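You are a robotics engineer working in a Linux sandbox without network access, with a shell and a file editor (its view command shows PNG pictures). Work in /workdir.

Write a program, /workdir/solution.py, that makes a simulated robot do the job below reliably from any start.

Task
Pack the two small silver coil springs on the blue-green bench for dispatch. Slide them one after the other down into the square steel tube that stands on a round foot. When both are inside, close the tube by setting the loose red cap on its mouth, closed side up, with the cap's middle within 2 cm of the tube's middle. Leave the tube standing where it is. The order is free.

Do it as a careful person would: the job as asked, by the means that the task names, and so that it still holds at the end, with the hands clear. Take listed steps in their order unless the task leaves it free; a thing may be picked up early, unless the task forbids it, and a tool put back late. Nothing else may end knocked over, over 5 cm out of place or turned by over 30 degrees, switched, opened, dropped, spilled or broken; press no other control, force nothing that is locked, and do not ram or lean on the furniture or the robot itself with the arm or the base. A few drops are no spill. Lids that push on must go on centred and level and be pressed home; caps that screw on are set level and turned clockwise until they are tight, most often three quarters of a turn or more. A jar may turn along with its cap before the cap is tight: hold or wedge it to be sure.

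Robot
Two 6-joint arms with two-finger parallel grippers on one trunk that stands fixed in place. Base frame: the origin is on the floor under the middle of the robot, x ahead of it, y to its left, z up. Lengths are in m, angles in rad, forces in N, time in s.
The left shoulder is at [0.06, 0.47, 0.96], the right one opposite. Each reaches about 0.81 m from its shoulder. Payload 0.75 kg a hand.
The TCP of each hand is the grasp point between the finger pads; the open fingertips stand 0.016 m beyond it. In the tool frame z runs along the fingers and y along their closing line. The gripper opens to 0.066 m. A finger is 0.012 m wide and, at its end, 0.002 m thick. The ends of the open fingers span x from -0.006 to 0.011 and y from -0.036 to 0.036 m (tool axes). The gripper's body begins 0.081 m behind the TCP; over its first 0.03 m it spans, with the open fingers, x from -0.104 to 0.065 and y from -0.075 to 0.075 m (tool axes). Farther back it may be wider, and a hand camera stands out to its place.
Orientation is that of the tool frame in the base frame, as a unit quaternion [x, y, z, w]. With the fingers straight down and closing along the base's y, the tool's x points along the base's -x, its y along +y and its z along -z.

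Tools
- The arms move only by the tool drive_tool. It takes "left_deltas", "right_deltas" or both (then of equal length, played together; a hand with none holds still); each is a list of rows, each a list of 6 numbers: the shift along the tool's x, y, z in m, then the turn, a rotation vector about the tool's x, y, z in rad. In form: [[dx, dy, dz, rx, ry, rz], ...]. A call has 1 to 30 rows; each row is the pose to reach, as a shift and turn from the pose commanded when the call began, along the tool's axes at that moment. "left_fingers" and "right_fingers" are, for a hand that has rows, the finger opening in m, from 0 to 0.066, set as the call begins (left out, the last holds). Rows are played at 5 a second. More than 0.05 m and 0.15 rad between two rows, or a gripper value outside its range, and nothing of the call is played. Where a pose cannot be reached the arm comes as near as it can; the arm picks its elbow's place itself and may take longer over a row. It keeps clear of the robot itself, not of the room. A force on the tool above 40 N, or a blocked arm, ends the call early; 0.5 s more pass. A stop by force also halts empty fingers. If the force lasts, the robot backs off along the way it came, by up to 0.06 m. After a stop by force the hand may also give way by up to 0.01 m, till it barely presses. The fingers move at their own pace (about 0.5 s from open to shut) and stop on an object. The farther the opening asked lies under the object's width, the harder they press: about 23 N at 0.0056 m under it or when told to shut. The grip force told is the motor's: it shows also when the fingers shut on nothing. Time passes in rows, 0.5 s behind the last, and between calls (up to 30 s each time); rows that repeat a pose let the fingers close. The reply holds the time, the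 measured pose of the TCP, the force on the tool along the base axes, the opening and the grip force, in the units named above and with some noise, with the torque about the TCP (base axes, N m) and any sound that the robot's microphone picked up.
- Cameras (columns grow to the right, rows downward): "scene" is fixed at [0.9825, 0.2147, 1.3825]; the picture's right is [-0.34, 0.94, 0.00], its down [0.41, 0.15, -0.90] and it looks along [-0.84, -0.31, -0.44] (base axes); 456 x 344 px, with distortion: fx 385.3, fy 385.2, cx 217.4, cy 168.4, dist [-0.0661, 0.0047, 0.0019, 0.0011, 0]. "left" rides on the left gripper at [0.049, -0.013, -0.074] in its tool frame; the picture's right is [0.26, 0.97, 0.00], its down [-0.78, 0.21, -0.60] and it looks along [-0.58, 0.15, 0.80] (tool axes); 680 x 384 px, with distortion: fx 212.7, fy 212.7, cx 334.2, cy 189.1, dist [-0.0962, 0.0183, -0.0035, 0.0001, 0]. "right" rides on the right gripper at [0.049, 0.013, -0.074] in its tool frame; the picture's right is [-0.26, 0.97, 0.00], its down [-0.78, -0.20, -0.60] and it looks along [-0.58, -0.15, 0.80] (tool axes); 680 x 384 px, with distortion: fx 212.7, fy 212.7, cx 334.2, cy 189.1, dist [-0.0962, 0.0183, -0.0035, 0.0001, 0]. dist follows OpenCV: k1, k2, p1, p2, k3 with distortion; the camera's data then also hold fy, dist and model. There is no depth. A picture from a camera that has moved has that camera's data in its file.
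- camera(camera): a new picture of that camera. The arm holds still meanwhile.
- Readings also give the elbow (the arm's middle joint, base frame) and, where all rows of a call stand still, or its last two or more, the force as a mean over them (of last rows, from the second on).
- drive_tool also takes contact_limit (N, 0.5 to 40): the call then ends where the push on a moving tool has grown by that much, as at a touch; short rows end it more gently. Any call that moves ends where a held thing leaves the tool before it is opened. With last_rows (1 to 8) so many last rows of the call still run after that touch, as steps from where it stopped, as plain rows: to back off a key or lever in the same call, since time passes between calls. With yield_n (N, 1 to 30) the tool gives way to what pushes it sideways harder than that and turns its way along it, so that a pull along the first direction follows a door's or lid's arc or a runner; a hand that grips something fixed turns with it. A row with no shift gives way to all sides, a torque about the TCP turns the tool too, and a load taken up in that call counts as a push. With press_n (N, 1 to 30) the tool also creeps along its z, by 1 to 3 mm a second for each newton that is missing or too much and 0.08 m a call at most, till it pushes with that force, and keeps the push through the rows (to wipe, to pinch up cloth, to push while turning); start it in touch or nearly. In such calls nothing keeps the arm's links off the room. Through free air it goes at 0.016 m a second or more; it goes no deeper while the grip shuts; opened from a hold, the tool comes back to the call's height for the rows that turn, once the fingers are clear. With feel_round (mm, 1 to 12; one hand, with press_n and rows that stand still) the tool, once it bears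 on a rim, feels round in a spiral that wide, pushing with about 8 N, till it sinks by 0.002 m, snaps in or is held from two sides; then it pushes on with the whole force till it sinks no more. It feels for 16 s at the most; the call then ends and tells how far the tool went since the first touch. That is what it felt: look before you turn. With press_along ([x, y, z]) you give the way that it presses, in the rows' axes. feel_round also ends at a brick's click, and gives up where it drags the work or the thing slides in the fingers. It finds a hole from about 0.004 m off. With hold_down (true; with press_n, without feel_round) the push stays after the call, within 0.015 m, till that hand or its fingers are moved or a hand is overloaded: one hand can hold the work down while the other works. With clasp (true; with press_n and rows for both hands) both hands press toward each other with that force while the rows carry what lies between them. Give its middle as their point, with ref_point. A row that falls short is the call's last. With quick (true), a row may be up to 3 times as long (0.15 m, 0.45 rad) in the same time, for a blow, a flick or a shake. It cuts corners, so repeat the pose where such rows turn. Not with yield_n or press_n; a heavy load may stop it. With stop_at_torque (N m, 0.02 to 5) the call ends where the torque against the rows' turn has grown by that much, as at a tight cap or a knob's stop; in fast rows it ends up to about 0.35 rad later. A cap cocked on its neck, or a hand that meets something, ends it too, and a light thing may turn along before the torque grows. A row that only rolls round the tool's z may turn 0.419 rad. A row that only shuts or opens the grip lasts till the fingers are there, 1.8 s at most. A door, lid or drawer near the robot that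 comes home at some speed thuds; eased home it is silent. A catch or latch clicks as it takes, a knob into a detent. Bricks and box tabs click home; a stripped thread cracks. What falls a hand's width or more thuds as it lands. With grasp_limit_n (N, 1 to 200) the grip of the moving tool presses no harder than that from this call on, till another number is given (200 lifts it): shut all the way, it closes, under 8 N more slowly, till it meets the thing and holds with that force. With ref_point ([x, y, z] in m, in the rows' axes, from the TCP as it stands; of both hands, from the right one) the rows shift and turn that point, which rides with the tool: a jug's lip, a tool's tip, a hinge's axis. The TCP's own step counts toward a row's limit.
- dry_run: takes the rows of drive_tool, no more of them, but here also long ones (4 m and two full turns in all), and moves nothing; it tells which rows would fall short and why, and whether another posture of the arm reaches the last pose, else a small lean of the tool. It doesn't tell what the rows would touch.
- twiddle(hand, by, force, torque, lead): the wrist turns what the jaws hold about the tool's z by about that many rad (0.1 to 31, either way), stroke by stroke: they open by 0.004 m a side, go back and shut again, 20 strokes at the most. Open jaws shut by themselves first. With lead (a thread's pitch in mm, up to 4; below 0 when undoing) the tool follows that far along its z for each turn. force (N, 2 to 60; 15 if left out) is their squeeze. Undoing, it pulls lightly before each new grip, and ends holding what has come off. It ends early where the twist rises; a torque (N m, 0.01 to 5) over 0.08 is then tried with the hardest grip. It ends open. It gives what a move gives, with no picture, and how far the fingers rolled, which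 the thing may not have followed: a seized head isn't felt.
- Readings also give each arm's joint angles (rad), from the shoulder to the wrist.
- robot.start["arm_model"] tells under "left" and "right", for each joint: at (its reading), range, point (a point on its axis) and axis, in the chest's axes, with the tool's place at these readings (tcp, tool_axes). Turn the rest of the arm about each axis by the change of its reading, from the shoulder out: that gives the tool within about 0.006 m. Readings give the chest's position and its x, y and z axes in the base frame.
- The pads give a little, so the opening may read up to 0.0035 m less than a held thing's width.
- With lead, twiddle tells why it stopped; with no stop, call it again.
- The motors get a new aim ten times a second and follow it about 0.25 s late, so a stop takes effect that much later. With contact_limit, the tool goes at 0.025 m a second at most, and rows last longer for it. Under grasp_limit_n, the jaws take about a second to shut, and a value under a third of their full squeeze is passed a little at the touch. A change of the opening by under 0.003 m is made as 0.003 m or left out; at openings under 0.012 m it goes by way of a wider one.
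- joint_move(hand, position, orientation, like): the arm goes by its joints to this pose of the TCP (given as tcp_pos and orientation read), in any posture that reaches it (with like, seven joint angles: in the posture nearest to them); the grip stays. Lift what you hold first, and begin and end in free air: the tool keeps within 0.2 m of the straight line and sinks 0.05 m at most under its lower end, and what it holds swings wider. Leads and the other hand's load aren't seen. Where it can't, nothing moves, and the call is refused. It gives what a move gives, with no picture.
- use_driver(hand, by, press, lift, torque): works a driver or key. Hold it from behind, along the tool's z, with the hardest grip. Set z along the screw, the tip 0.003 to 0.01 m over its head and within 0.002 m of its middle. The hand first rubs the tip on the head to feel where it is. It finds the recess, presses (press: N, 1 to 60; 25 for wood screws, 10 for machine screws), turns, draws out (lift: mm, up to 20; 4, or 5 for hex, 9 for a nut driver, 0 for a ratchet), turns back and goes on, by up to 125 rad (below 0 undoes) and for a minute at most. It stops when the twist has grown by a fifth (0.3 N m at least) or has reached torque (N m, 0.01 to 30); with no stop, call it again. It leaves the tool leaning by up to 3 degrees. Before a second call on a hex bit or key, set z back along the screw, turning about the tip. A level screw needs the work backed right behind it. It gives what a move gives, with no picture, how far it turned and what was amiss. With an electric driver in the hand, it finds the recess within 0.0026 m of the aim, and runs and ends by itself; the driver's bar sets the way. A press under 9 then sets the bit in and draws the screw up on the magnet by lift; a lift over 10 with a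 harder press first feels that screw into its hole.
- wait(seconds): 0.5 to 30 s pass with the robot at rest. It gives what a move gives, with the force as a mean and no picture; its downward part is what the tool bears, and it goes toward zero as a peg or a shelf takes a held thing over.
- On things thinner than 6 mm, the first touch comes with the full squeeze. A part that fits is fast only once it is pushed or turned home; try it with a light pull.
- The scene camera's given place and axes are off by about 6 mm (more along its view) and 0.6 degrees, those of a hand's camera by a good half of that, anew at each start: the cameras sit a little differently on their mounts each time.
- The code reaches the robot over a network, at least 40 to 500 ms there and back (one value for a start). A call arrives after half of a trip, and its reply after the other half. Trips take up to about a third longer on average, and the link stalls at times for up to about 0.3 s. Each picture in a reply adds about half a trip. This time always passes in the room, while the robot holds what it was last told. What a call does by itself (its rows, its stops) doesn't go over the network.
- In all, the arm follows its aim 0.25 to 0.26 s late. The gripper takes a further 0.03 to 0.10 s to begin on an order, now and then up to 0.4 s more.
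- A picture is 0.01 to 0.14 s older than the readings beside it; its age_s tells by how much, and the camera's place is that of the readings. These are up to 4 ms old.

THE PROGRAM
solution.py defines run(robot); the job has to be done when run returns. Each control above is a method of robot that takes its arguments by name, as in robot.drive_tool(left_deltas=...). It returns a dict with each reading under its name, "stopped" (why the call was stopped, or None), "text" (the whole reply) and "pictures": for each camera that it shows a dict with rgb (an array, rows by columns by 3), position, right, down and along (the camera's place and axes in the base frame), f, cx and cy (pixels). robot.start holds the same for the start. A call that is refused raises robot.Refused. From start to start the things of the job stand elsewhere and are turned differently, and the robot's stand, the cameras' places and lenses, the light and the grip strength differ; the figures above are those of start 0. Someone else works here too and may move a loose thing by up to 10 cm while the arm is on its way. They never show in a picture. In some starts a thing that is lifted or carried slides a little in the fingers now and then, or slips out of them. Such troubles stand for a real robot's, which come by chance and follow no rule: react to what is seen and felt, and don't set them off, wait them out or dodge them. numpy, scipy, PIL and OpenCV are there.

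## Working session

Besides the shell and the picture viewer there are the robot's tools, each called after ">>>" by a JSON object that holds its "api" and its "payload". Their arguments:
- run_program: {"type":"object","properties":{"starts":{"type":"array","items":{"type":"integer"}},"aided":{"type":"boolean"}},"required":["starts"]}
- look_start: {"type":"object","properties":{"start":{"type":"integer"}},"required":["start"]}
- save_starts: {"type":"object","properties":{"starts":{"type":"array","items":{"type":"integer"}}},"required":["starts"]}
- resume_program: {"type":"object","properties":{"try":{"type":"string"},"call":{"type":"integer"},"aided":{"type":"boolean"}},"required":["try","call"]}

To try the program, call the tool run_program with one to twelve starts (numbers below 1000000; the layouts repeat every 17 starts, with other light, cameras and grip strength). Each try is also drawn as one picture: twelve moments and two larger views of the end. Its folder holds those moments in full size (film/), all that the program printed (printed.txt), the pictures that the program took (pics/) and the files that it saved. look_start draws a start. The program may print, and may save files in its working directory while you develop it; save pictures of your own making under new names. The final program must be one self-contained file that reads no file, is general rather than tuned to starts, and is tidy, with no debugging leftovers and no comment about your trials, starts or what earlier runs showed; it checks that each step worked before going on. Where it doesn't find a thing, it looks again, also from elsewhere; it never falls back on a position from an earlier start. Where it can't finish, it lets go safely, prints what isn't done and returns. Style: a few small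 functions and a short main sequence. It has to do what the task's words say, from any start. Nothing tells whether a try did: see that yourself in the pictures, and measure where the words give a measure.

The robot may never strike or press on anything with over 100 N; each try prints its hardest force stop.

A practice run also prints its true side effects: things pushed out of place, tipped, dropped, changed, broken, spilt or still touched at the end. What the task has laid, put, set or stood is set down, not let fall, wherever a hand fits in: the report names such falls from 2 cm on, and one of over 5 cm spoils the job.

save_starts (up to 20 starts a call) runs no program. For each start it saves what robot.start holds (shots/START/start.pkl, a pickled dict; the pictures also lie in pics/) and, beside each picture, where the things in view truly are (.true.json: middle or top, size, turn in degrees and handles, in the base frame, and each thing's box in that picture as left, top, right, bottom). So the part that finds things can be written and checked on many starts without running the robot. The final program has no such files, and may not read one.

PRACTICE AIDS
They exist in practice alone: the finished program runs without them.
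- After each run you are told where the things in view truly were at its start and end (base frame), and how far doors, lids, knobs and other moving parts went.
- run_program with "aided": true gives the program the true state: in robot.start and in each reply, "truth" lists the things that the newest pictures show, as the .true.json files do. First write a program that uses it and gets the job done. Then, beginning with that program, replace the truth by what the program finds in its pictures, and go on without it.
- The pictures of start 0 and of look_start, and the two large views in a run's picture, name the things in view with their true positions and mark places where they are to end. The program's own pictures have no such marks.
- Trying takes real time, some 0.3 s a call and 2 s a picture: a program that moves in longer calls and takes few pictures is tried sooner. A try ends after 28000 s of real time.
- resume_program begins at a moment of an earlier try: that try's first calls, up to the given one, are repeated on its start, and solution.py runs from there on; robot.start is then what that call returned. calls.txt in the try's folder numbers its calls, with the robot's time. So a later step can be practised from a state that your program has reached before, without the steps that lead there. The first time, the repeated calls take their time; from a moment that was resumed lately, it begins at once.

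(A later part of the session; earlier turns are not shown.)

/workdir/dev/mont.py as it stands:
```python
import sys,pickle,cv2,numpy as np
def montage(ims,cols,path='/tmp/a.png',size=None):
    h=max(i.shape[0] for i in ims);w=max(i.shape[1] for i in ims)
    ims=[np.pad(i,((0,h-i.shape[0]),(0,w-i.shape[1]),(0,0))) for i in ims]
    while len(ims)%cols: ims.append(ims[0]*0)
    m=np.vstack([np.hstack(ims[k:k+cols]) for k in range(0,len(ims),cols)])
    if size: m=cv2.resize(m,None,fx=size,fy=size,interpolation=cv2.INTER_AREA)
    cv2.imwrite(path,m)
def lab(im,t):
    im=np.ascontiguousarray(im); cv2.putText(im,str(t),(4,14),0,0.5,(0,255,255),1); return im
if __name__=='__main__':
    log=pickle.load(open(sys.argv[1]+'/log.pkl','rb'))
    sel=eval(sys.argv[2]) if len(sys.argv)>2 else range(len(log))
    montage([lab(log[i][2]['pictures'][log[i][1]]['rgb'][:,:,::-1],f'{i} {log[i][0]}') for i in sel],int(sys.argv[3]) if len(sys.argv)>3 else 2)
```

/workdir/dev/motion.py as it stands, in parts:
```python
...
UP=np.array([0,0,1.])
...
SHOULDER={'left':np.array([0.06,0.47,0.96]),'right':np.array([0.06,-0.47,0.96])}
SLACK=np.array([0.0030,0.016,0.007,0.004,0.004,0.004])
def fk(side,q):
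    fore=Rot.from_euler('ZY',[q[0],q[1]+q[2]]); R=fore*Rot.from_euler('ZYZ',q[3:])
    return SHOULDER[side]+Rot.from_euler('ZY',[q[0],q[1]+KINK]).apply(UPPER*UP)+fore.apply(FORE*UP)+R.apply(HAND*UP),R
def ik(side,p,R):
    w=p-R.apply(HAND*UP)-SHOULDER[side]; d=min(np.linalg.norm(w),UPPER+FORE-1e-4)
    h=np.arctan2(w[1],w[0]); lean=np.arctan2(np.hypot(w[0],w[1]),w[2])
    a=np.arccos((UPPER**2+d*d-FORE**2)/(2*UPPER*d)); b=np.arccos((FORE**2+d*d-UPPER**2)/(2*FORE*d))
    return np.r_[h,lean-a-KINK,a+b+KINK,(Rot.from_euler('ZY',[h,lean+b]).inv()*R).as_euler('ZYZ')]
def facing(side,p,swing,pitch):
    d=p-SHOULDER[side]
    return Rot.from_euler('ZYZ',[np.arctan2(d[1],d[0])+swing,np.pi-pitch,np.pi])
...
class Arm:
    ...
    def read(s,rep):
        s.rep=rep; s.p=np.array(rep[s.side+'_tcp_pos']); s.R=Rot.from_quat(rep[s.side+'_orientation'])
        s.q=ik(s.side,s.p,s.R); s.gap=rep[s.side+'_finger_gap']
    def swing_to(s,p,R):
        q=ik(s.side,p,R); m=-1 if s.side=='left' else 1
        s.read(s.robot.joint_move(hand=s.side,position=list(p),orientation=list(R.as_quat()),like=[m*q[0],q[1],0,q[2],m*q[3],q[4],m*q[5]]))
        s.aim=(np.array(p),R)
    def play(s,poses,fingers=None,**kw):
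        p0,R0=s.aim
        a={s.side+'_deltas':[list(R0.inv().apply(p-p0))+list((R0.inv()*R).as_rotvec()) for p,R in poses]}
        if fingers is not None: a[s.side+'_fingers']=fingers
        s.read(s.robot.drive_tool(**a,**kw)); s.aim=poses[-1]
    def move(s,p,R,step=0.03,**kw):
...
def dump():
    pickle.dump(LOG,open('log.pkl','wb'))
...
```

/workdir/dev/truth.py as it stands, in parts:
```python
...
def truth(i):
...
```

View /tmp/a.png

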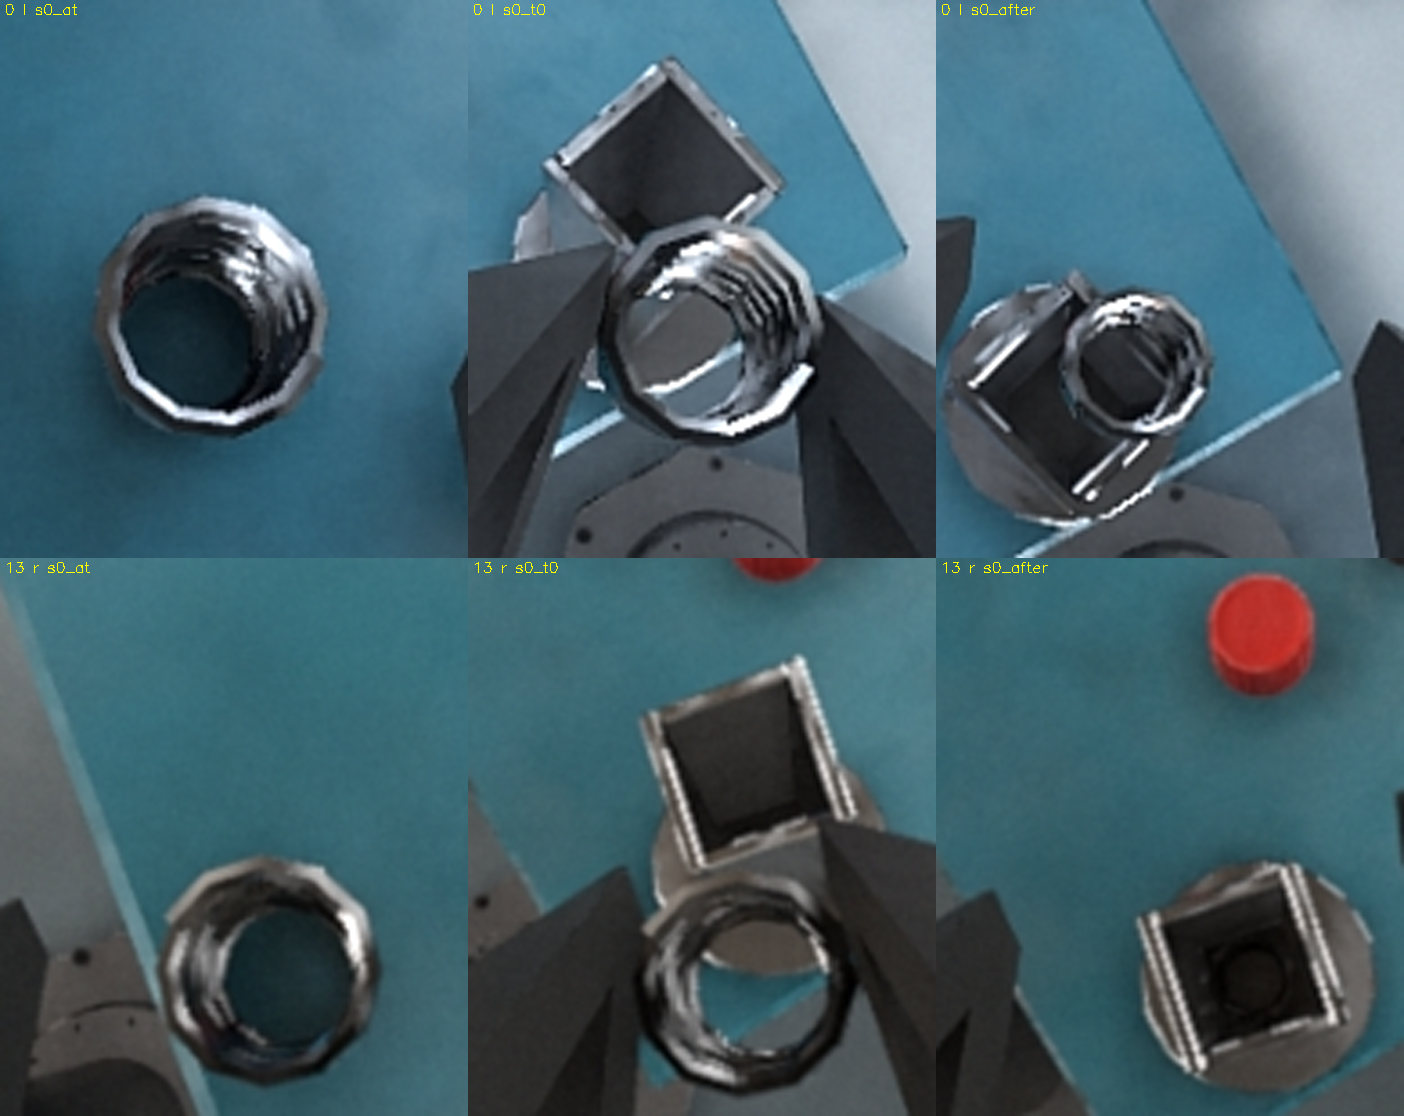

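```bash
cd /workdir; cat > dev/e4.py <<'E'
def run(robot):
    out=[]
    a=Arm(robot,'right'); side='right'
    p=np.array([0.40,-0.06,1.03]); R=facing(side,p,0.3,0.63)
    a.swing_to(p+0.05*UP,R); a.move(p,R)
    def rec(tag,q): out.append((tag,q,a.p,a.R.as_quat(),np.array(a.rep['right_joint angles']),a.q,a.rep['t']))
    q0=ik(side,*a.aim)
    for k in range(6):
        a.read(robot.wait(seconds=0.5)); rec('wait',q0)
    for k in range(6):
        a.play([a.aim]); rec('same',q0)
    for j in range(5):
        q=q0.copy(); q[j]+=0.05; a.play([fk(side,q)]*2); rec(f'j{j}',q.copy())
        for k in range(14):
            q[j]+=0.001; a.play([fk(side,q)]); rec(f'j{j}',q.copy())
        for k in range(14):
            q[j]-=0.002 if j!=1 else 0.005; a.play([fk(side,q)]); rec(f'j{j}',q.copy())
        a.play([fk(side,q0)])
    pickle.dump(out,open('hyst.pkl','wb'))
E
cat dev/motion.py dev/e4.py > solution.py
```

```text
(no output)
```

>>> {"api": "run_program", "payload": {"starts": [5]}}

```text
start 5: the program ran to its end; ended at 165 s after 164 calls; force stops 0; side effects: none; picture: runs/005_start5/film.png
truly, at the start (base frame, m): medium coil spring middle [0.435, 0.048, 0.87], turned -178.0 degrees; rod pot middle [0.438, -0.057, 0.91], turned -111.0 degrees; medium coil spring middle [0.665, -0.108, 0.87], turned -35.0 degrees; lid middle [0.53, -0.01, 0.861], turned 0.0 degrees; empty small spool middle [0.555, 0.18, 0.9], turned -134.0 degrees
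truly, at the end (base frame, m): medium coil spring middle [0.435, 0.048, 0.87], turned -178.0 degrees; rod pot middle [0.438, -0.057, 0.91], turned -111.0 degrees; medium coil spring middle [0.665, -0.108, 0.87], turned -35.0 degrees; lid middle [0.53, -0.01, 0.861], turned 0.0 degrees; empty small spool middle [0.555, 0.18, 0.9], turned -134.0 degrees; empty small spool middle [0.67, 0.18, 0.9], turned -167.0 degrees
```

```bash
cd /workdir; python3 -c "
import pickle,numpy as np,glob
np.set_printoptions(precision=1,suppress=True,linewidth=200)
o=pickle.load(open(sorted(glob.glob('runs/*_start5/hyst.pkl'))[-1],'rb'))
for t in ('wait','same'):
    r=[x for x in o if x[0]==t]
    for x in r: print(t,(x[2]-r[0][2])*1000,(x[3]-r[0][3])*1000,(x[4]-r[0][4])*1000)
for j in range(5):
    r=[x for x in o if x[0]==f'j{j}']; jj=j if j<2 else j+1
    print(j,'cmd',' '.join('%4.0f'%(1000*(x[1][j]-r[0][1][j])) for x in r))
    print(j,'jnt',' '.join('%4.0f'%(1000*(x[4][jj]-r[0][4][jj])) for x in r))
    print(j,'ik ',' '.join('%4.1f'%(1000*(x[5][j]-r[0][5][j])) for x in r))
    print(j,'oth',' '.join('%4.0f'%(1000*np.abs(np.delete(x[4]-r[0][4],jj)).max()) for x in r))
"
```

```text
wait [0. 0. 0.] [0. 0. 0. 0.] [0. 0. 0. 0. 0. 0. 0.]
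wait [ 0.2 -0.2 -0.3] [0. 0. 0. 0.] [ 0. -2.  0.  0.  0.  0.  0.]
wait [ 0.1 -0.2 -0.4] [0. 0. 0. 0.] [ 0. -2.  0.  0.  0. -1.  0.]
wait [ 0.1 -0.3 -0.5] [ 0.2  0.1 -0.9 -0. ] [ 0. -2.  0.  2.  2. -1.  0.]
wait [ 0.  -0.3 -0.6] [ 0.2  0.1 -0.9 -0. ] [ 0. -2.  0.  2.  2. -1.  0.]
wait [ 0.  -0.4 -0.7] [ 0.2  0.1 -0.9 -0. ] [ 0. -2.  0.  2.  2. -1.  0.]
same [0. 0. 0.] [0. 0. 0. 0.] [0. 0. 0. 0. 0. 0. 0.]
same [-0.1  0.  -0.1] [0. 0. 0. 0.] [0. 0. 0. 2. 0. 0. 0.]
same [-0.1 -0.1 -0.1] [ 0.8 -1.1 -0.1  0. ] [0. 0. 0. 2. 0. 0. 0.]
same [-0.1 -0.1 -0.1] [ 0.4 -0.4 -0.2  0.1] [-2.  0.  0.  2.  0.  0.  0.]
same [-0.1 -0.1 -0.1] [ 0.3 -0.8  0.1 -1.1] [-2.  0.  0.  2.  0.  0.  0.]
same [-0.1 -0.1 -0.1] [ 0.3 -0.8  0.1 -1.1] [-2.  0.  0.  2.  0.  0.  0.]
0 cmd    0    1    2    3    4    5    6    7    8    9   10   11   12   13   14   12   10    8    6    4    2    0   -2   -4   -6   -8  -10  -12  -14
0 jnt    0    0    0    1    1    1    1    5    5    7    8   10   12   12   12   12   12   10    5    5    1    0    0   -2   -5   -9  -11  -11  -12
0 ik   0.0  0.2 -0.7 -0.3  0.3  0.6  0.5  2.5  4.6  6.0  8.3 10.0 10.3 10.7 11.4 11.6 11.6  8.3  4.1  4.2  0.3 -0.7 -1.3 -2.9 -7.2 -9.7 -11.2 -11.4 -12.5
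0 oth    0    1    2    1    5    5    5    5    5    4    2    4    4   12   11   11   11   12   12   12   16    9    7    7   12   14   14   14   12
1 cmd    0    1    2    3    4    5    6    7    8    9   10   11   12   13   14    9    4   -1   -6  -11  -16  -21  -26  -31  -36  -41  -46  -51  -56
1 jnt    0    0    4    4    5    5    9   11   14   14   14   14   16   18   19   19   19   19   19   19   19   18   14    7   -2   -2  -10  -12  -16
1 ik   0.0  0.4  3.6  3.9  6.5  6.8  9.7  9.8 15.1 15.3 15.4 16.1 17.7 18.7 21.4 21.7 21.6 21.6 21.5 20.8 20.5 20.5 15.1  7.9  0.3 -0.0 -9.2 -10.8 -15.4
1 oth    0    2    5    5    9    9    4    4    4    4    5    5    5    5    5    5    5    5    5    7    8    7    7    7    8    8    8    8    8
2 cmd    0    1    2    3    4    5    6    7    8    9   10   11   12   13   14   12   10    8    6    4    2   -0   -2   -4   -6   -8  -10  -12  -14
2 jnt    0    3    9    9    9   10   10   10   14   14   17   17   16   16   16   16   16   16   16   16   14   12   10   10    7    5   -5   -7   -7
2 ik   0.0  6.0 12.5  9.3 11.3 12.0 12.6 12.7 13.1 13.7 17.7 18.1 17.0 16.3 16.1 16.2 16.0 17.9 16.1 14.2 12.6 12.3  9.9 10.8  7.2  5.9 -2.0 -3.5 -5.5
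2 oth    0    0    4    2    3    3    3    4    4    4    5    5    5    6    6    6    6    6   12   12   12   12   12   12   12   12   12    9    7
3 cmd    0    1    2    3    4    5    6    7    8    9   10   11   12   13   14   12   10    8    6    4    2    0   -2   -4   -6   -8  -10  -12  -14
3 jnt    0    2    2    2    2    2    2   12   12   12   12   14   14   14   14   14   14   14   14   16   16   11   11   11    9    2    2    2    2
3 ik   0.0  1.6  1.1  1.3  5.3  4.8  4.6 14.6 13.3 12.6 12.5 15.8 15.6 15.1 11.8 11.4 14.5 15.3 15.2 18.5 16.6 11.5 11.2 12.6 12.5  1.8  3.1  3.1  3.1
3 oth    0    2    4    4    5    5    5    5    7    7    7    7    9    9    9    9   11   11   11   11   11   11   11   12   12   12   12   12   12
4 cmd    0    1    2    3    4    5    6    7    8    9   10   11   12   13   14   12   10    8    6    4    2    0   -2   -4   -6   -8  -10  -12  -14
4 jnt    0    2    2    2    2    2    4    6    6    6   16   18   18   18   18   18   18   18    7    7    7    7    7    6   -1   -1   -1   -1   -1
4 ik   0.0  0.3  0.3  0.2  2.9  2.6  4.8  7.1  6.6  6.5 14.6 15.1 15.4 18.3 18.6 18.6 18.9 18.4  7.8  7.0  7.0  7.3  7.7  5.3 -0.1 -1.1 -1.1 -0.9 -0.5
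4 oth    0    0    2    2    2    2    5    5    5    5    5    5    5    5    5    5    5    5    2    2    2    2    2    5    2    2    2    2    2
```

```bash
cd /workdir; python3 - <<'E'
import sys,pickle; sys.path.insert(0,'dev')
from mont import *
ims=[]
for st,sel in ((3,[0,1,2]),(6,[3,4,5]),(10,[0,2,4])):
    log=pickle.load(open(f'runs/004_start{st}/log.pkl','rb'))
    for i in sel:
        im=log[i][2]['pictures'][log[i][1]]['rgb'][:300,80:600].astype(float)
        ims.append(lab(im[:,:,::-1].astype(np.uint8),f'{st} {log[i][1]}'))
montage(ims,3)
E
```

```text
(no output)
```

View /tmp/a.png

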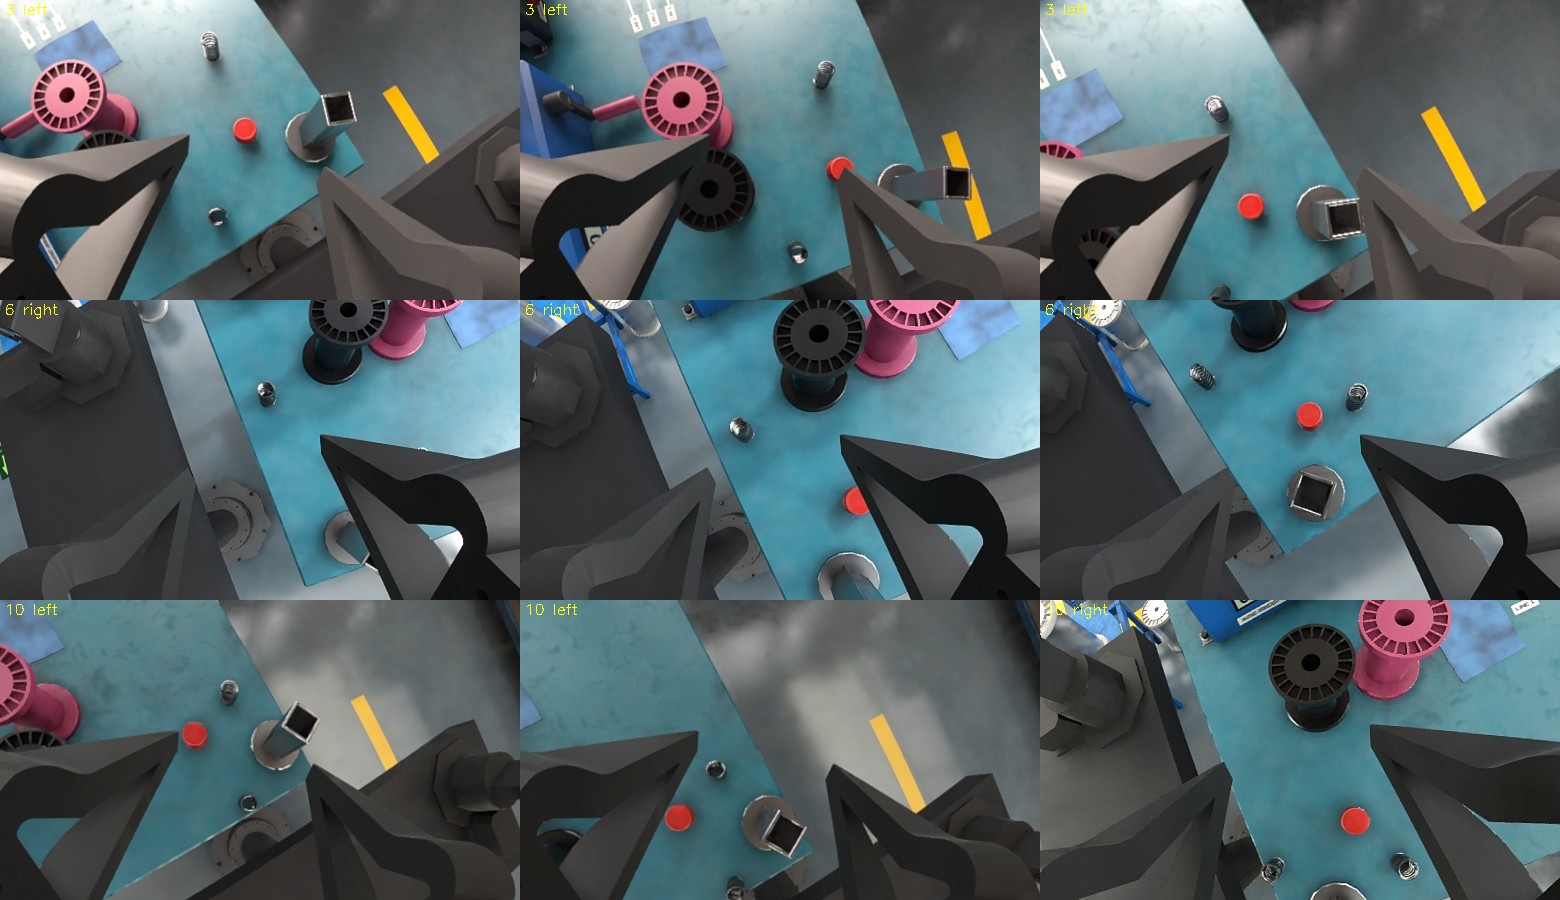

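```bash
cd /workdir; python3 - <<'E'
import sys,pickle; sys.path.insert(0,'dev')
from mont import *
ims=[]
g=lambda x:cv2.cvtColor(np.clip(x*255,0,255).astype(np.uint8),cv2.COLOR_GRAY2BGR)
L=[]
for st,t in ((0,'s1_0.04'),(3,'s1_lift'),(6,'s1_lift'),(10,'s1_t1'),(13,'s1_t0'),(6,'cap_t0'),(3,'cap_t1')):
    log={t:(c,rep) for t,c,rep in pickle.load(open(f'runs/004_start{st}/log.pkl','rb'))}
    c,rep=log[t]; L.append(cv2.resize(rep['pictures'][c]['rgb'][85:225,265:405],None,fx=1.5,fy=1.5,interpolation=cv2.INTER_CUBIC))
F=[np.log(i.astype(np.float32)+12) for i in L]
ims=[i[:,:,::-1] for i in L]+[g((f[...,1]+f[...,2])/2-f[...,0]) for f in F]+[g((f.mean(2)-2.8)/2.5) for f in F]
montage(ims,7)
E
```

```text
(no output)
```

View /tmp/a.png

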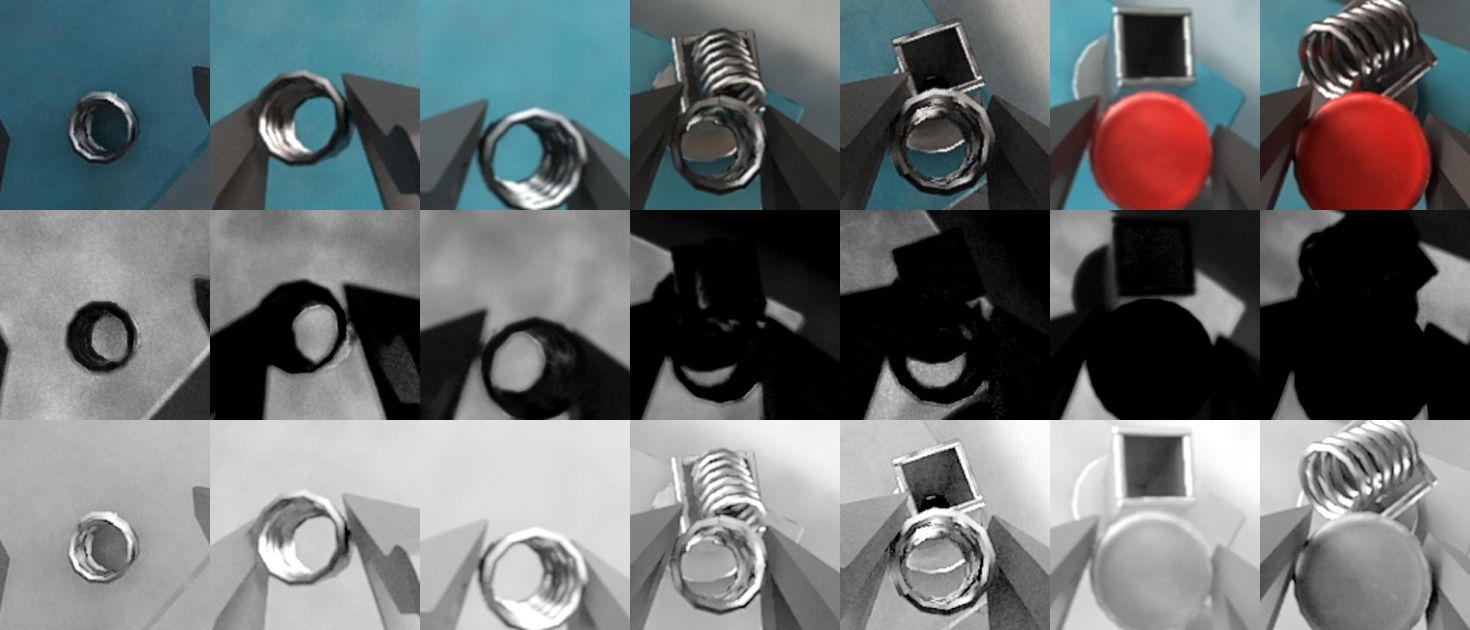

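```bash
cd /workdir; cat > dev/vis.py <<'E'
import numpy as np, cv2
from scipy.spatial.transform import Rotation as Rot
UP=np.array([0,0,1.])
def unit(v): return v/np.linalg.norm(v,axis=-1,keepdims=True)
class View:
    def __init__(s,pic):
        s.pic=pic; s.eye=np.array(pic['position'],float); s.axes=np.array([pic['right'],pic['down'],pic['along']],float).T
        rgb=cv2.GaussianBlur(pic['rgb'].astype(np.float32),(0,0),0.6); log=np.log(rgb+12)
        s.teal=np.clip((log[...,1]+log[...,2])/2-log[...,0],0,None)
        s.red=np.clip((rgb[...,0]-rgb[...,1:].max(2))/(rgb.max(2)+30),-0.0,0.4)
        s.lum=log.mean(2)
    def pixels(s,P):
        c=(P-s.eye)@s.axes; z=np.maximum(c[...,2],1e-3); x,y=c[...,0]/z,c[...,1]/z; r=x*x+y*y
        k1,k2,p1,p2,k3=s.pic['dist']; g=1+r*(k1+r*(k2+r*k3))
        return np.stack([(x*g+2*p1*x*y+p2*(r+2*x*x))*s.pic['f']+s.pic['cx'],(y*g+p1*(r+2*y*y)+2*p2*x*y)*s.pic['fy']+s.pic['cy']],-1)
def sample(layer,uv):
    m=uv.astype(np.float32).reshape(len(uv),-1,2)
    return cv2.remap(layer,m,None,cv2.INTER_LINEAR,borderMode=cv2.BORDER_REPLICATE).reshape(uv.shape[:-1])
def ring(centre,axis,radius,n=24,phase=0):
    a=unit(np.cross(axis,[0.,1,0.0123])); b=np.cross(axis,a); t=(np.arange(n)*2*np.pi/n+np.reshape(phase,(-1,1)))[...,None]
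    return centre[:,None]+radius*(np.cos(t)*a[...,None,:]+np.sin(t)*b[...,None,:])
def hull(uv,n=32):
    t=np.arange(n)*2*np.pi/n
    return np.take_along_axis(uv,(uv@[np.cos(t),np.sin(t)]).argmax(1)[...,None],1)
def steps(layer,poly,reach,cuts=2):
    """outside minus inside along polygon, and weights"""
    side=np.roll(poly,-1,1)-poly; length=np.linalg.norm(side,axis=2)
    out=side[...,::-1]*[1,-1]/(length[...,None]+1e-9)
    out*=np.sign((out*(poly-poly.mean(1,keepdims=True))).sum((1,2)))[:,None,None]
    at=poly[:,:,None]+side[:,:,None]*((np.arange(cuts)+0.5)/cuts)[:,None]
    return sample(layer,at+reach*out[:,:,None])-sample(layer,at-reach*out[:,:,None]),length/length.sum(1,keepdims=True)
def contrast(layer,poly,reach,cuts=2,scale=0.5):
    d,w=steps(layer,poly,reach,cuts)
    return (np.tanh(d/scale).mean(2)*w).sum(1)
def search(score,guess,spread,rounds=14,n=250,wide=4.0):
    rng=np.random.default_rng(0); mean=np.array(guess,float); cov=np.diag(np.square(spread))
    for reach in np.maximum(np.geomspace(wide,0.4,rounds),1.0):
        x=rng.multivariate_normal(mean,cov,n); x[0]=mean; s=score(x,reach); best=x[np.argsort(-s)[:n//10]]
        cov=0.35*cov+0.65*(best-mean).T@(best-mean)/len(best); mean=best.mean(0)
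    return mean,score(mean[None],1.5)[0]
def lean(t): return unit(np.c_[t,np.ones(len(t))])
def cyl(v,c,a,r,h): return hull(v.pixels(np.concatenate([ring(c+h*a,a,r),ring(c-h*a,a,r)],1)))
def draw(v,polys,centre,half=55,scale=3):
    im=cv2.getRectSubPix(np.ascontiguousarray(v.pic['rgb'][:,:,::-1]),(2*half+1,2*half+1),tuple(map(float,np.round(centre))))
    im=cv2.resize(im,None,fx=scale,fy=scale,interpolation=cv2.INTER_CUBIC)
    for p in polys:
        for q in p.reshape(-1,2) if len(p.reshape(-1,2))>4 else []:
            cv2.circle(im,tuple((((q-np.round(centre)+half+0.5)*scale-0.5)*16).astype(int)),12,(0,255,255),-1,cv2.LINE_AA,4)
        if len(p.reshape(-1,2))==4: cv2.polylines(im,[(((p.reshape(-1,2)-np.round(centre)+half+0.5)*scale-0.5)*16).astype(np.int32)],True,(0,255,0),1,cv2.LINE_AA,4)
    return im
E
cat > dev/c5.py <<'E'
# true camera pose of survey pictures from the true places of the things
import sys,pickle; sys.path.insert(0,'dev')
from vis import *; from truth import truth; from mont import *
np.set_printoptions(precision=1,suppress=True,linewidth=200)
def polys(v,T,x,dims):
    R=Rot.from_rotvec(x[:,:3]).as_matrix()
    def px(P): return v.pixels(np.einsum('nij,nki->nkj',R,P-v.eye-x[:,None,3:6])+v.eye)
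    cy=lambda c,r,h:hull(px(np.concatenate([ring(c[None]+h*UP,UP,r),ring(c[None]-h*UP,UP,r)],1)))
    m=T['tube']+0.06*UP; t=T['yaw']+np.pi/4+np.arange(4)*np.pi/2; sq=np.c_[np.cos(t),np.sin(t),0*t]*2**.5
    return dict(cap=cy(T['cap'],.02,.011),s0=cy(T['springs'][0],.0135,.02),s1=cy(T['springs'][1],.0135,.02),mouth=px((m+sq*dims[0])[None]),foot=cy(T['tube']-0.056*UP,.0445,.004),
       sp0=cy(T['spools'][0]*[1,1,0]+0.948*UP,.05,.002),sp1=cy(T['spools'][1]*[1,1,0]+0.948*UP,.05,.002))
def pose(v,T,use=('cap','s0','s1','foot','mouth','sp0','sp1'),guess=np.zeros(6),spread=[.04]*3+[.008]*3):
    def score(x,r):
        P=polys(v,T,x,[.016]); s=0
        for k in use: s=s+(-1.5*contrast(v.red,P[k],r,scale=.4) if k=='cap' else contrast(v.lum,P[k],r,8,1.0) if k=='mouth' else contrast(v.teal,P[k],r))
        return s
    return max((search(score,guess,spread,24,500,w) for w in (6,12)),key=lambda r:r[1])
if __name__=='__main__':
  ims=[]
  for st in (0,3,6,10,13):
    T=truth(st)
    for t,c,rep in pickle.load(open(f'runs/004_start{st}/log.pkl','rb')):
        if t not in('survey','s0_hi','s0_0.08'): continue
        v=View(rep['pictures'][c]); x,s=pose(v,T)
        Rt=Rot.from_quat(rep[c+'_orientation']); tcp=np.array(rep[c+'_tcp_pos'])
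        dt=x[3:]+Rot.from_rotvec(x[:3]).apply(tcp-v.eye)-(tcp-v.eye)
        print(st,c[0],t[:7].ljust(7),'%.1f'%s,'tcp',np.round(tcp*100),'w base',np.degrees(x[:3]),'w tool',np.degrees(Rt.inv().apply(x[:3])),'dtcp',dt*1000,'tool',Rt.inv().apply(dt)*1000)
E
time python3 dev/c5.py
```

```text
Traceback (most recent call last):
  File "/workdir/dev/c5.py", line 25, in <module>
    Rt=Rot.from_quat(rep[c+'_orientation']); tcp=np.array(rep[c+'_tcp_pos'])
                     ~~~^^^^^^^^^^^^^^^^^^
KeyError: 'left_orientation'

real	0m2.871s
user	0m2.466s
sys	0m0.555s
```

```bash
cd /workdir; python3 -c "
import pickle
l=pickle.load(open('runs/004_start0/log.pkl','rb')); r=l[0][2]; print({k:(v if k not in('pictures','truth') else '...') for k,v in r.items()})
import numpy as np
from scipy.spatial.transform import Rotation as Rot
np.set_printoptions(precision=4,suppress=True)
for c in ('left','right'):
    A=[];O=[]
    for i in range(17):
        s=pickle.load(open(f'shots/{i}/start.pkl','rb')); p=s['pictures'][c]; R=Rot.from_quat(s[c+'_orientation'])
        A.append(R.inv().apply([p['right'],p['down'],p['along']])); O.append(R.inv().apply(p['position']-s[c+'_tcp_pos']))
    print(np.mean(A,0),np.std(A,0).max(),np.mean(O,0),np.std(O,0))
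"
```

```text
{'stopped': None, 'text': 'taken', 'taken': '', 'truth': '...', 'pictures': '...'}
[[ 0.2562  0.9666 -0.0002]
 [-0.7754  0.2055 -0.597 ]
 [-0.5771  0.1531  0.8022]] 0.0010528819430148423 [ 0.0487 -0.0128 -0.0735] [0.0007 0.0006 0.0001]
[[-0.2559  0.9667  0.0004]
 [-0.7756 -0.205  -0.5971]
 [-0.5771 -0.1531  0.8022]] 0.0011314007814711687 [ 0.0486  0.013  -0.0737] [0.0003 0.0002 0.0003]
```

```bash
cd /workdir; cat >> dev/vis.py <<'E'
def tool_of(v,side):
    m=1 if side=='left' else -1
    A=np.array([[m*0.256,0.9667,0],[-0.7755,m*0.2053,-0.597],[-0.5771,m*0.1531,0.8022]])
    R=Rot.from_matrix(v.axes@A)
    return v.eye-R.apply([0.0487,-m*0.0129,-0.0736]),R
E
sed -i "s/Rt=Rot.from_quat(rep\[c+'_orientation'\]); tcp=np.array(rep\[c+'_tcp_pos'\])/tcp,Rt=tool_of(v,c)/" dev/c5.py; time python3 dev/c5.py
```

```text
0 l survey  3.1 tcp [ 33.   5. 112.] w base [-2.1 -0.6 -0.4] w tool [-1.2  1.8 -0.5] dtcp [-8.5 -5.4  9.3] tool [ 3.7  9.6 -9.1]
0 l survey  3.0 tcp [ 42.  12. 111.] w base [-1.7 -0.6 -0.8] w tool [-1.5  1.3 -0.2] dtcp [-4.5 -6.2  7.4] tool [ 4.   7.6 -6.5]
0 l survey  1.8 tcp [ 42.  -6. 111.] w base [-1.5  0.6 -0.9] w tool [-1.7  0.5 -0.3] dtcp [-4.6 -6.3 10. ] tool [ 6.7  7.8 -7.3]
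0 r survey  2.1 tcp [ 33.   5. 112.] w base [-3.7  0.8  1.7] w tool [ 1.2 -3.8 -1.2] dtcp [ 7.3 -7.5  2.1] tool [-3.2  8.5 -5.5]
0 r survey  2.5 tcp [ 40.   9. 109.] w base [-3.1  0.4  1.4] w tool [ 0.6 -3.1 -1.3] dtcp [  3.4 -14.2  -3.2] tool [-12.    6.8  -5.8]
0 r survey  3.0 tcp [ 42.  -6. 110.] w base [-2.3  2.7  1.3] w tool [ 2.  -3.2 -0. ] dtcp [  9.3 -10.2   4.4] tool [-1.4 12.6 -7. ]
0 l s0_hi   3.4 tcp [ 40.  17. 106.] w base [-1.  -1.5 -0.7] w tool [-0.6  1.8  0.4] dtcp [-6.8 -9.3  8.5] tool [ 2.8 11.2 -8.4]
0 l s0_0.08 2.0 tcp [47. 12. 96.] w base [-1.  -1.3 -1. ] w tool [-1.6  1.   0. ] dtcp [-5.4 -9.7  1.7] tool [-5.1  8.1 -5.8]
3 l survey  3.3 tcp [ 33.   5. 112.] w base [ 3.8 -4.2 -3.1] w tool [2.2 0.8 6. ] dtcp [6.1 2.4 3.4] tool [ 4.6 -5.8 -0.6]
3 l survey  3.4 tcp [ 42.  12. 111.] w base [ 5.  -2.3 -3.7] w tool [ 1.8 -0.2  6.3] dtcp [ 9.2 -0.1  1.4] tool [ 7.2 -4.1  4.2]
3 l survey  3.2 tcp [ 42.  -6. 111.] w base [ 3.9 -3.3 -1.7] w tool [2.8 0.1 4.6] dtcp [5.5 1.9 2.2] tool [ 3.8 -4.9  0.2]
3 r survey  2.3 tcp [ 33.   5. 112.] w base [-0.5  1.7  0.8] w tool [ 1.7 -0.7  0.4] dtcp [ 1.  -6.6  9.1] tool [  1.1   2.2 -11.1]
3 r survey  3.0 tcp [ 40.   9. 109.] w base [1.1 2.9 1.4] w tool [3.2 0.4 0.9] dtcp [  7.4 -13.5   7.8] tool [ -3.6  10.5 -13.1]
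3 r survey  3.7 tcp [ 42.  -6. 110.] w base [1.2 1.2 0. ] w tool [1.3 0.6 1. ] dtcp [-1.6 -9.8  8.7] tool [ -2.    2.4 -12.8]
3 r s0_hi   1.0 tcp [ 29.   1. 106.] w base [-9.   3.   0.4] w tool [ 1.6 -9.3  0.7] dtcp [ 8.2 29.7 -2. ] tool [24.   3.9 19.1]
3 r s0_0.08 0.9 tcp [33. 10. 95.] w base [ 1.7  0.4 -0.6] w tool [0.3 1.5 0.9] dtcp [  2.6 -11.1   5.7] tool [ -5.1   5.  -10.5]
6 l survey  2.8 tcp [ 33.   5. 112.] w base [-1.1  4.   1.6] w tool [-1.6 -2.3 -3.4] dtcp [8.9 8.2 2.5] tool [  2.8 -12.   -0.9]
6 l survey  3.5 tcp [ 42.  12. 111.] w base [-1.6  4.3  1.9] w tool [-1.3 -3.1 -3.6] dtcp [11.2  6.4  1.6] tool [  6.4 -10.7   3.4]
6 l survey  1.8 tcp [ 42.  -6. 111.] w base [-0.4  3.2  1.3] w tool [-0.9 -2.3 -2.5] dtcp [6.9 2.9 3. ] tool [ 4.7 -6.6  0. ]
6 r survey  1.6 tcp [ 33.   5. 112.] w base [-1.2 -1.7  1.2] w tool [-0.7 -0.8 -2.1] dtcp [ 2.2 -2.8 -2.5] tool [-3.4  2.7  0.3]
6 r survey  3.2 tcp [ 40.   9. 108.] w base [-1.4 -1.7  0.6] w tool [-1.2 -0.9 -1.8] dtcp [ 0.1 -1.1 -0.9] tool [-1.4  0.3  0. ]
6 r survey  3.6 tcp [ 42.  -6. 110.] w base [-3.  -1.5  1.5] w tool [-1.1 -2.1 -2.8] dtcp [0.9 3.7 2.6] tool [ 4.5 -0.7  0.3]
6 l s0_hi   2.8 tcp [ 33.  24. 107.] w base [-1.4  3.3  2.8] w tool [-0.4 -2.5 -3.8] dtcp [4.  5.6 2.1] tool [ 2.4 -6.7 -0.9]
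6 l s0_0.08 1.9 tcp [38. 20. 96.] w base [-0.5 -0.9  3.4] w tool [ 2.   1.1 -2.7] dtcp [ 3.5  6.8 -0.7] tool [-0.5 -7.7  0.5]
10 l survey  3.6 tcp [ 33.   5. 112.] w base [-1.4  1.  -1.5] w tool [-2.3  0.1 -0. ] dtcp [-3.2 -2.9  5.3] tool [ 3.   4.3 -4.4]
10 l survey  3.1 tcp [ 42.  12. 111.] w base [-1.7  1.2 -1.2] w tool [-2.3 -0.3 -0.4] dtcp [ 0.2 -3.5  4.4] tool [ 4.2  3.1 -2.2]
10 l survey  3.2 tcp [ 42.  -6. 111.] w base [-1.4  1.6 -1.9] w tool [-2.8 -0.4  0.1] dtcp [ 0.7 -4.5  8. ] tool [ 7.7  3.  -4. ]
10 r survey  2.9 tcp [ 33.   5. 112.] w base [1.3 0.4 1.4] w tool [ 1.4  1.2 -0.7] dtcp [-3.  -3.7 -3.7] tool [-5.6 -2.2  0.2]
10 r survey  4.0 tcp [ 40.   9. 109.] w base [0.6 0.3 2. ] w tool [ 1.6  0.5 -1.3] dtcp [-1.4 -0.5 -2.5] tool [-2.2 -1.3  1.4]
10 r survey  3.5 tcp [ 42.  -6. 111.] w base [0.9 0.7 1. ] w tool [ 1.4  0.5 -0.1] dtcp [ 0.4  0.1 -1. ] tool [-0.5  0.3  0.9]
10 l s0_hi   3.1 tcp [ 26.   9. 106.] w base [-1.2  0.4 -1.1] w tool [-1.6  0.6  0.2] dtcp [-7.5 -3.   4.7] tool [ 0.2  7.4 -5.7]
10 l s0_0.08 2.2 tcp [29.  2. 96.] w base [ 0.5  0.8 -0.5] w tool [-0.5 -0.9  0.2] dtcp [-4.  -5.9  5.7] tool [ 5.   6.8 -3.5]
13 l survey  3.7 tcp [ 33.   5. 112.] w base [ 2.6 -5.1 -0.6] w tool [3.6 2.2 3.8] dtcp [-1.5 -4.9  1.8] tool [ 2.7  4.7 -0.1]
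13 l survey  3.2 tcp [ 42.  12. 111.] w base [ 2.8 -3.2 -1.5] w tool [2.1 1.6 3.7] dtcp [ 5.7 -1.2  0.9] tool [ 4.9 -1.5  3. ]
13 l survey  3.1 tcp [ 42.  -6. 111.] w base [ 2.6 -4.1  2.1] w tool [4.9 1.6 1.3] dtcp [-3.6 -2.   0.3] tool [-1.1  3.8 -1.2]
13 r survey  3.2 tcp [ 33.   5. 112.] w base [ 1.5 -1.9  2.9] w tool [ 0.7  1.8 -3.3] dtcp [-2.3  0.7  8.1] tool [ 5.4 -2.4 -6.1]
13 r survey  3.0 tcp [ 41.  10. 107.] w base [ 3.6 -1.2  3.3] w tool [ 1.9  3.8 -2.8] dtcp [ 4.1 -3.8 17.6] tool [  9.    4.9 -15.4]
13 r survey  3.6 tcp [ 42.  -6. 111.] w base [ 0.4 -2.2  2.8] w tool [ 0.5  1.2 -3.3] dtcp [-0.7  2.7  9.5] tool [ 7.9 -1.7 -5.8]
13 r s0_hi   1.7 tcp [ 26.  -2. 106.] w base [-0.3 -2.6  2.3] w tool [-0.9 -0.1 -3.4] dtcp [-4.5 11.   4.1] tool [10.8 -5.8  2.6]
13 r s0_0.08 1.1 tcp [29.  6. 95.] w base [ 4.8 -2.9  1.6] w tool [-0.6  5.3 -2.4] dtcp [-2.6 -3.  10.2] tool [  3.1  -2.  -10.3]
real	1m18.801s
user	1m7.759s
sys	0m11.197s
```

```bash
cd /workdir; cat > dev/e5.py <<'E'
class Arm2(Arm):
    def follow(s,path,hold=2,**kw):
        q=s.q; way=np.zeros(6); aims=[]
        for nxt in path:
            way=np.where(np.abs(nxt-q)>SLACK/8,np.sign(nxt-q),way); q=nxt
            aims.append(q+s.sag+way*SLACK)
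        aims+=[aims[-1]]*hold+[q+s.sag]
        s.play([fk(s.side,a) for a in aims],**kw)
        s.sag+=0.6*np.clip(q-s.q,-SLACK,SLACK)*(way!=0)
    def move(s,p,R,step=0.03,**kw):
        goal=ik(s.side,p,R); n=int(max(np.linalg.norm(p-s.p)/step,np.abs(goal-s.q).max()/0.08))+1
        turn=(R*s.R.inv()).as_rotvec()
        s.follow([ik(s.side,s.p+u*(p-s.p),Rot.from_rotvec(u*turn)*s.R) for u in np.arange(1,n+1)/n],**kw)
    def nudge(s,shift,joints,n=1,hold=2):
        J=np.array([(fk(s.side,s.q+1e-4*np.eye(6)[j])[0]-fk(s.side,s.q)[0])/1e-4 for j in joints]).T
        d=np.zeros(6); d[joints]=np.linalg.lstsq(J,shift,rcond=None)[0]
        if len(joints)>1 and abs(d[1])<0.004: d[1]=0
        s.follow([s.q+d*u/n for u in range(1,n+1)],hold=hold)
def run(robot):
    out=[]; rng=np.random.default_rng(1)
    for side in SHOULDER:
        a=Arm2(robot,side); c=np.array([0.38,0.12 if side=='left' else -0.12,1.04]); R=facing(side,c,0.3,0.63)
        a.swing_to(c+0.06*UP,R)
        for k in range(10):
            p=c+rng.normal(0,0.004,3); a.move(p+[-0.02,0.02*(1 if side=='left' else -1),0.005],R); a.move(p,R); e=[a.p-p]
            for i in range(4):
                a.nudge(p-a.p,[1,3,4],hold=1+k%2); e.append(a.p-p)
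            p0=a.p; a.nudge(-0.022*UP,[1],5); e.append(a.p-p0+0.022*UP); out.append(e)
        a.swing_to(np.array([0.28,0.36 if a.side=='left' else -0.36,1.16]),R)
    pickle.dump(np.array(out),open('hyst.pkl','wb'))
E
cat dev/motion.py dev/e5.py > solution.py; sed -i 's/^SLACK=.*/SLACK=np.array([0.0035,0.018,0.008,0.004,0.005,0.004])/' solution.py dev/motion.py
```

```text
(no output)
```

>>> {"api": "run_program", "payload": {"starts": [5,9], "aided": true}}

```text
start 5: the program ran to its end; ended at 252 s after 144 calls; force stops 0; side effects: none; picture: runs/006_start5/film.png
truly, at the start (base frame, m): medium coil spring middle [0.435, 0.048, 0.87], turned -178.0 degrees; rod pot middle [0.438, -0.057, 0.91], turned -111.0 degrees; medium coil spring middle [0.665, -0.108, 0.87], turned -35.0 degrees; lid middle [0.53, -0.01, 0.861], turned 0.0 degrees; empty small spool middle [0.555, 0.18, 0.9], turned -134.0 degrees
truly, at the end (base frame, m): medium coil spring middle [0.435, 0.048, 0.87], turned -178.0 degrees; rod pot middle [0.438, -0.057, 0.91], turned -111.0 degrees; medium coil spring middle [0.665, -0.108, 0.87], turned -35.0 degrees; lid middle [0.53, -0.01, 0.861], turned 0.0 degrees; small wire spool middle [0.52, 0.455, 1.027], turned 102.0 degrees; hand winder supply pin middle [0.52, 0.455, 0.963], turned to 0.0 degrees (shut 0.0, open 360.0); empty small spool middle [0.555, 0.18, 0.9], turned -134.0 degrees; hand winder reset button middle [0.65, 0.355, 0.91], slid to -0.0 (shut 0.0, open 0.004)
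truly, parts that move: hand winder supply pin turns from 0 (shut) to 360 (open) degrees: 0 at the start, 0 to 0 on the way, 0 at the end; hand winder reset button slides from 0 (shut) to 4 (open) mm: -0 at the start, -0 to -0 on the way, -0 at the end; hand winder crank handle turns from 0 (shut) to 360 (open) degrees: 0 at the start, 0 to 0 on the way, 0 at the end

start 9: the program ran to its end; ended at 262 s after 144 calls; force stops 0; side effects: none; picture: runs/006_start9/film.png
truly, at the start (base frame, m): medium coil spring middle [0.399, 0.039, 0.87], turned 151.0 degrees; rod pot middle [0.37, -0.063, 0.91], turned -179.0 degrees; medium coil spring middle [0.598, -0.069, 0.87], turned 99.0 degrees; lid middle [0.48, 0.04, 0.861], turned 0.0 degrees; empty small spool middle [0.505, 0.23, 0.9], turned -134.0 degrees
truly, at the end (base frame, m): medium coil spring middle [0.399, 0.039, 0.87], turned 151.0 degrees; rod pot middle [0.37, -0.063, 0.91], turned -179.0 degrees; medium coil spring middle [0.598, -0.069, 0.87], turned 99.0 degrees; lid middle [0.48, 0.04, 0.861], turned 0.0 degrees; small wire spool middle [0.47, 0.505, 1.027], turned 102.0 degrees; hand winder supply pin middle [0.47, 0.505, 0.963], turned to 0.0 degrees (shut 0.0, open 360.0); empty small spool middle [0.505, 0.23, 0.9], turned -134.0 degrees; hand winder reset button middle [0.6, 0.405, 0.91], slid to -0.0 (shut 0.0, open 0.004); empty small spool middle [0.62, 0.23, 0.9], turned -167.0 degrees
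truly, parts that move: hand winder reset button slides from 0 (shut) to 4 (open) mm: -0 at the start, -0 to -0 on the way, -0 at the end; hand winder supply pin turns from 0 (shut) to 360 (open) degrees: 0 at the start, 0 to 0 on the way, 0 at the end; hand winder crank handle turns from 0 (shut) to 360 (open) degrees: 0 at the start, 0 to 0 on the way, 0 at the end
```

```bash
cd /workdir; python3 -c "
import pickle,numpy as np,glob
np.set_printoptions(precision=1,suppress=True,linewidth=200)
for f in sorted(glob.glob('runs/006*/hyst.pkl')):
    o=pickle.load(open(f,'rb'))*1000; l=np.linalg.norm(o[...,:2],axis=2)
    print('lat rms',np.sqrt((l**2).mean(0)),'max',l.max(0),'z rms',np.sqrt((o[...,2]**2).mean(0)),'z mean',o[...,2].mean(0))
    print(' hold1',np.sqrt((l[::2]**2).mean(0)),'hold2',np.sqrt((l[1::2]**2).mean(0)));print(l[:,-1],o[:,-1,2])
"
```

```text
lat rms [1.5 0.8 0.9 0.9 1.  3.4] max [3.2 1.5 1.5 2.3 3.2 4.8] z rms [1.7 1.4 1.  1.2 1.1 1.5] z mean [-1.3  0.1 -0.4 -0.1 -0.1 -0.2]
 hold1 [1.5 0.8 0.7 0.8 0.8 2.9] hold2 [1.6 0.8 1.  1.  1.2 3.9]
[3.2 4.3 2.3 4.5 3.4 4.4 1.9 4.8 3.5 4.4 2.3 3.5 3.3 1.2 2.9 4.2 2.8 3.4 2.9 2.9] [ 2.3  1.7  1.8 -1.8 -1.6 -1.  -2.  -3.2 -0.6 -0.1  0.5  0.5  0.1  0.1 -1.8  0.4  2.4 -1.   0.7 -1. ]
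lat rms [1.3 0.7 0.8 0.8 0.8 3.2] max [3.3 1.2 1.6 1.4 1.8 4.3] z rms [2.1 1.1 1.2 1.  1.2 1.1] z mean [-1.4  0.3  0.   0.1  0.5 -0.1]
 hold1 [1.2 0.5 0.6 0.8 0.8 3.2] hold2 [1.4 0.8 0.9 0.8 0.9 3.2]
[3.8 2.7 3.2 3.4 2.8 2.6 2.9 3.7 2.6 3.3 3.  3.3 2.9 3.  4.  3.7 4.3 2.3 2.4 3.8] [ 1.4  1.3 -0.2 -1.7  0.1 -0.7 -1.2  0.5 -2.4  1.5  0.4  0.2  1.2 -0.3 -0.7 -0.4  0.5 -1.   0.9 -1.6]
```

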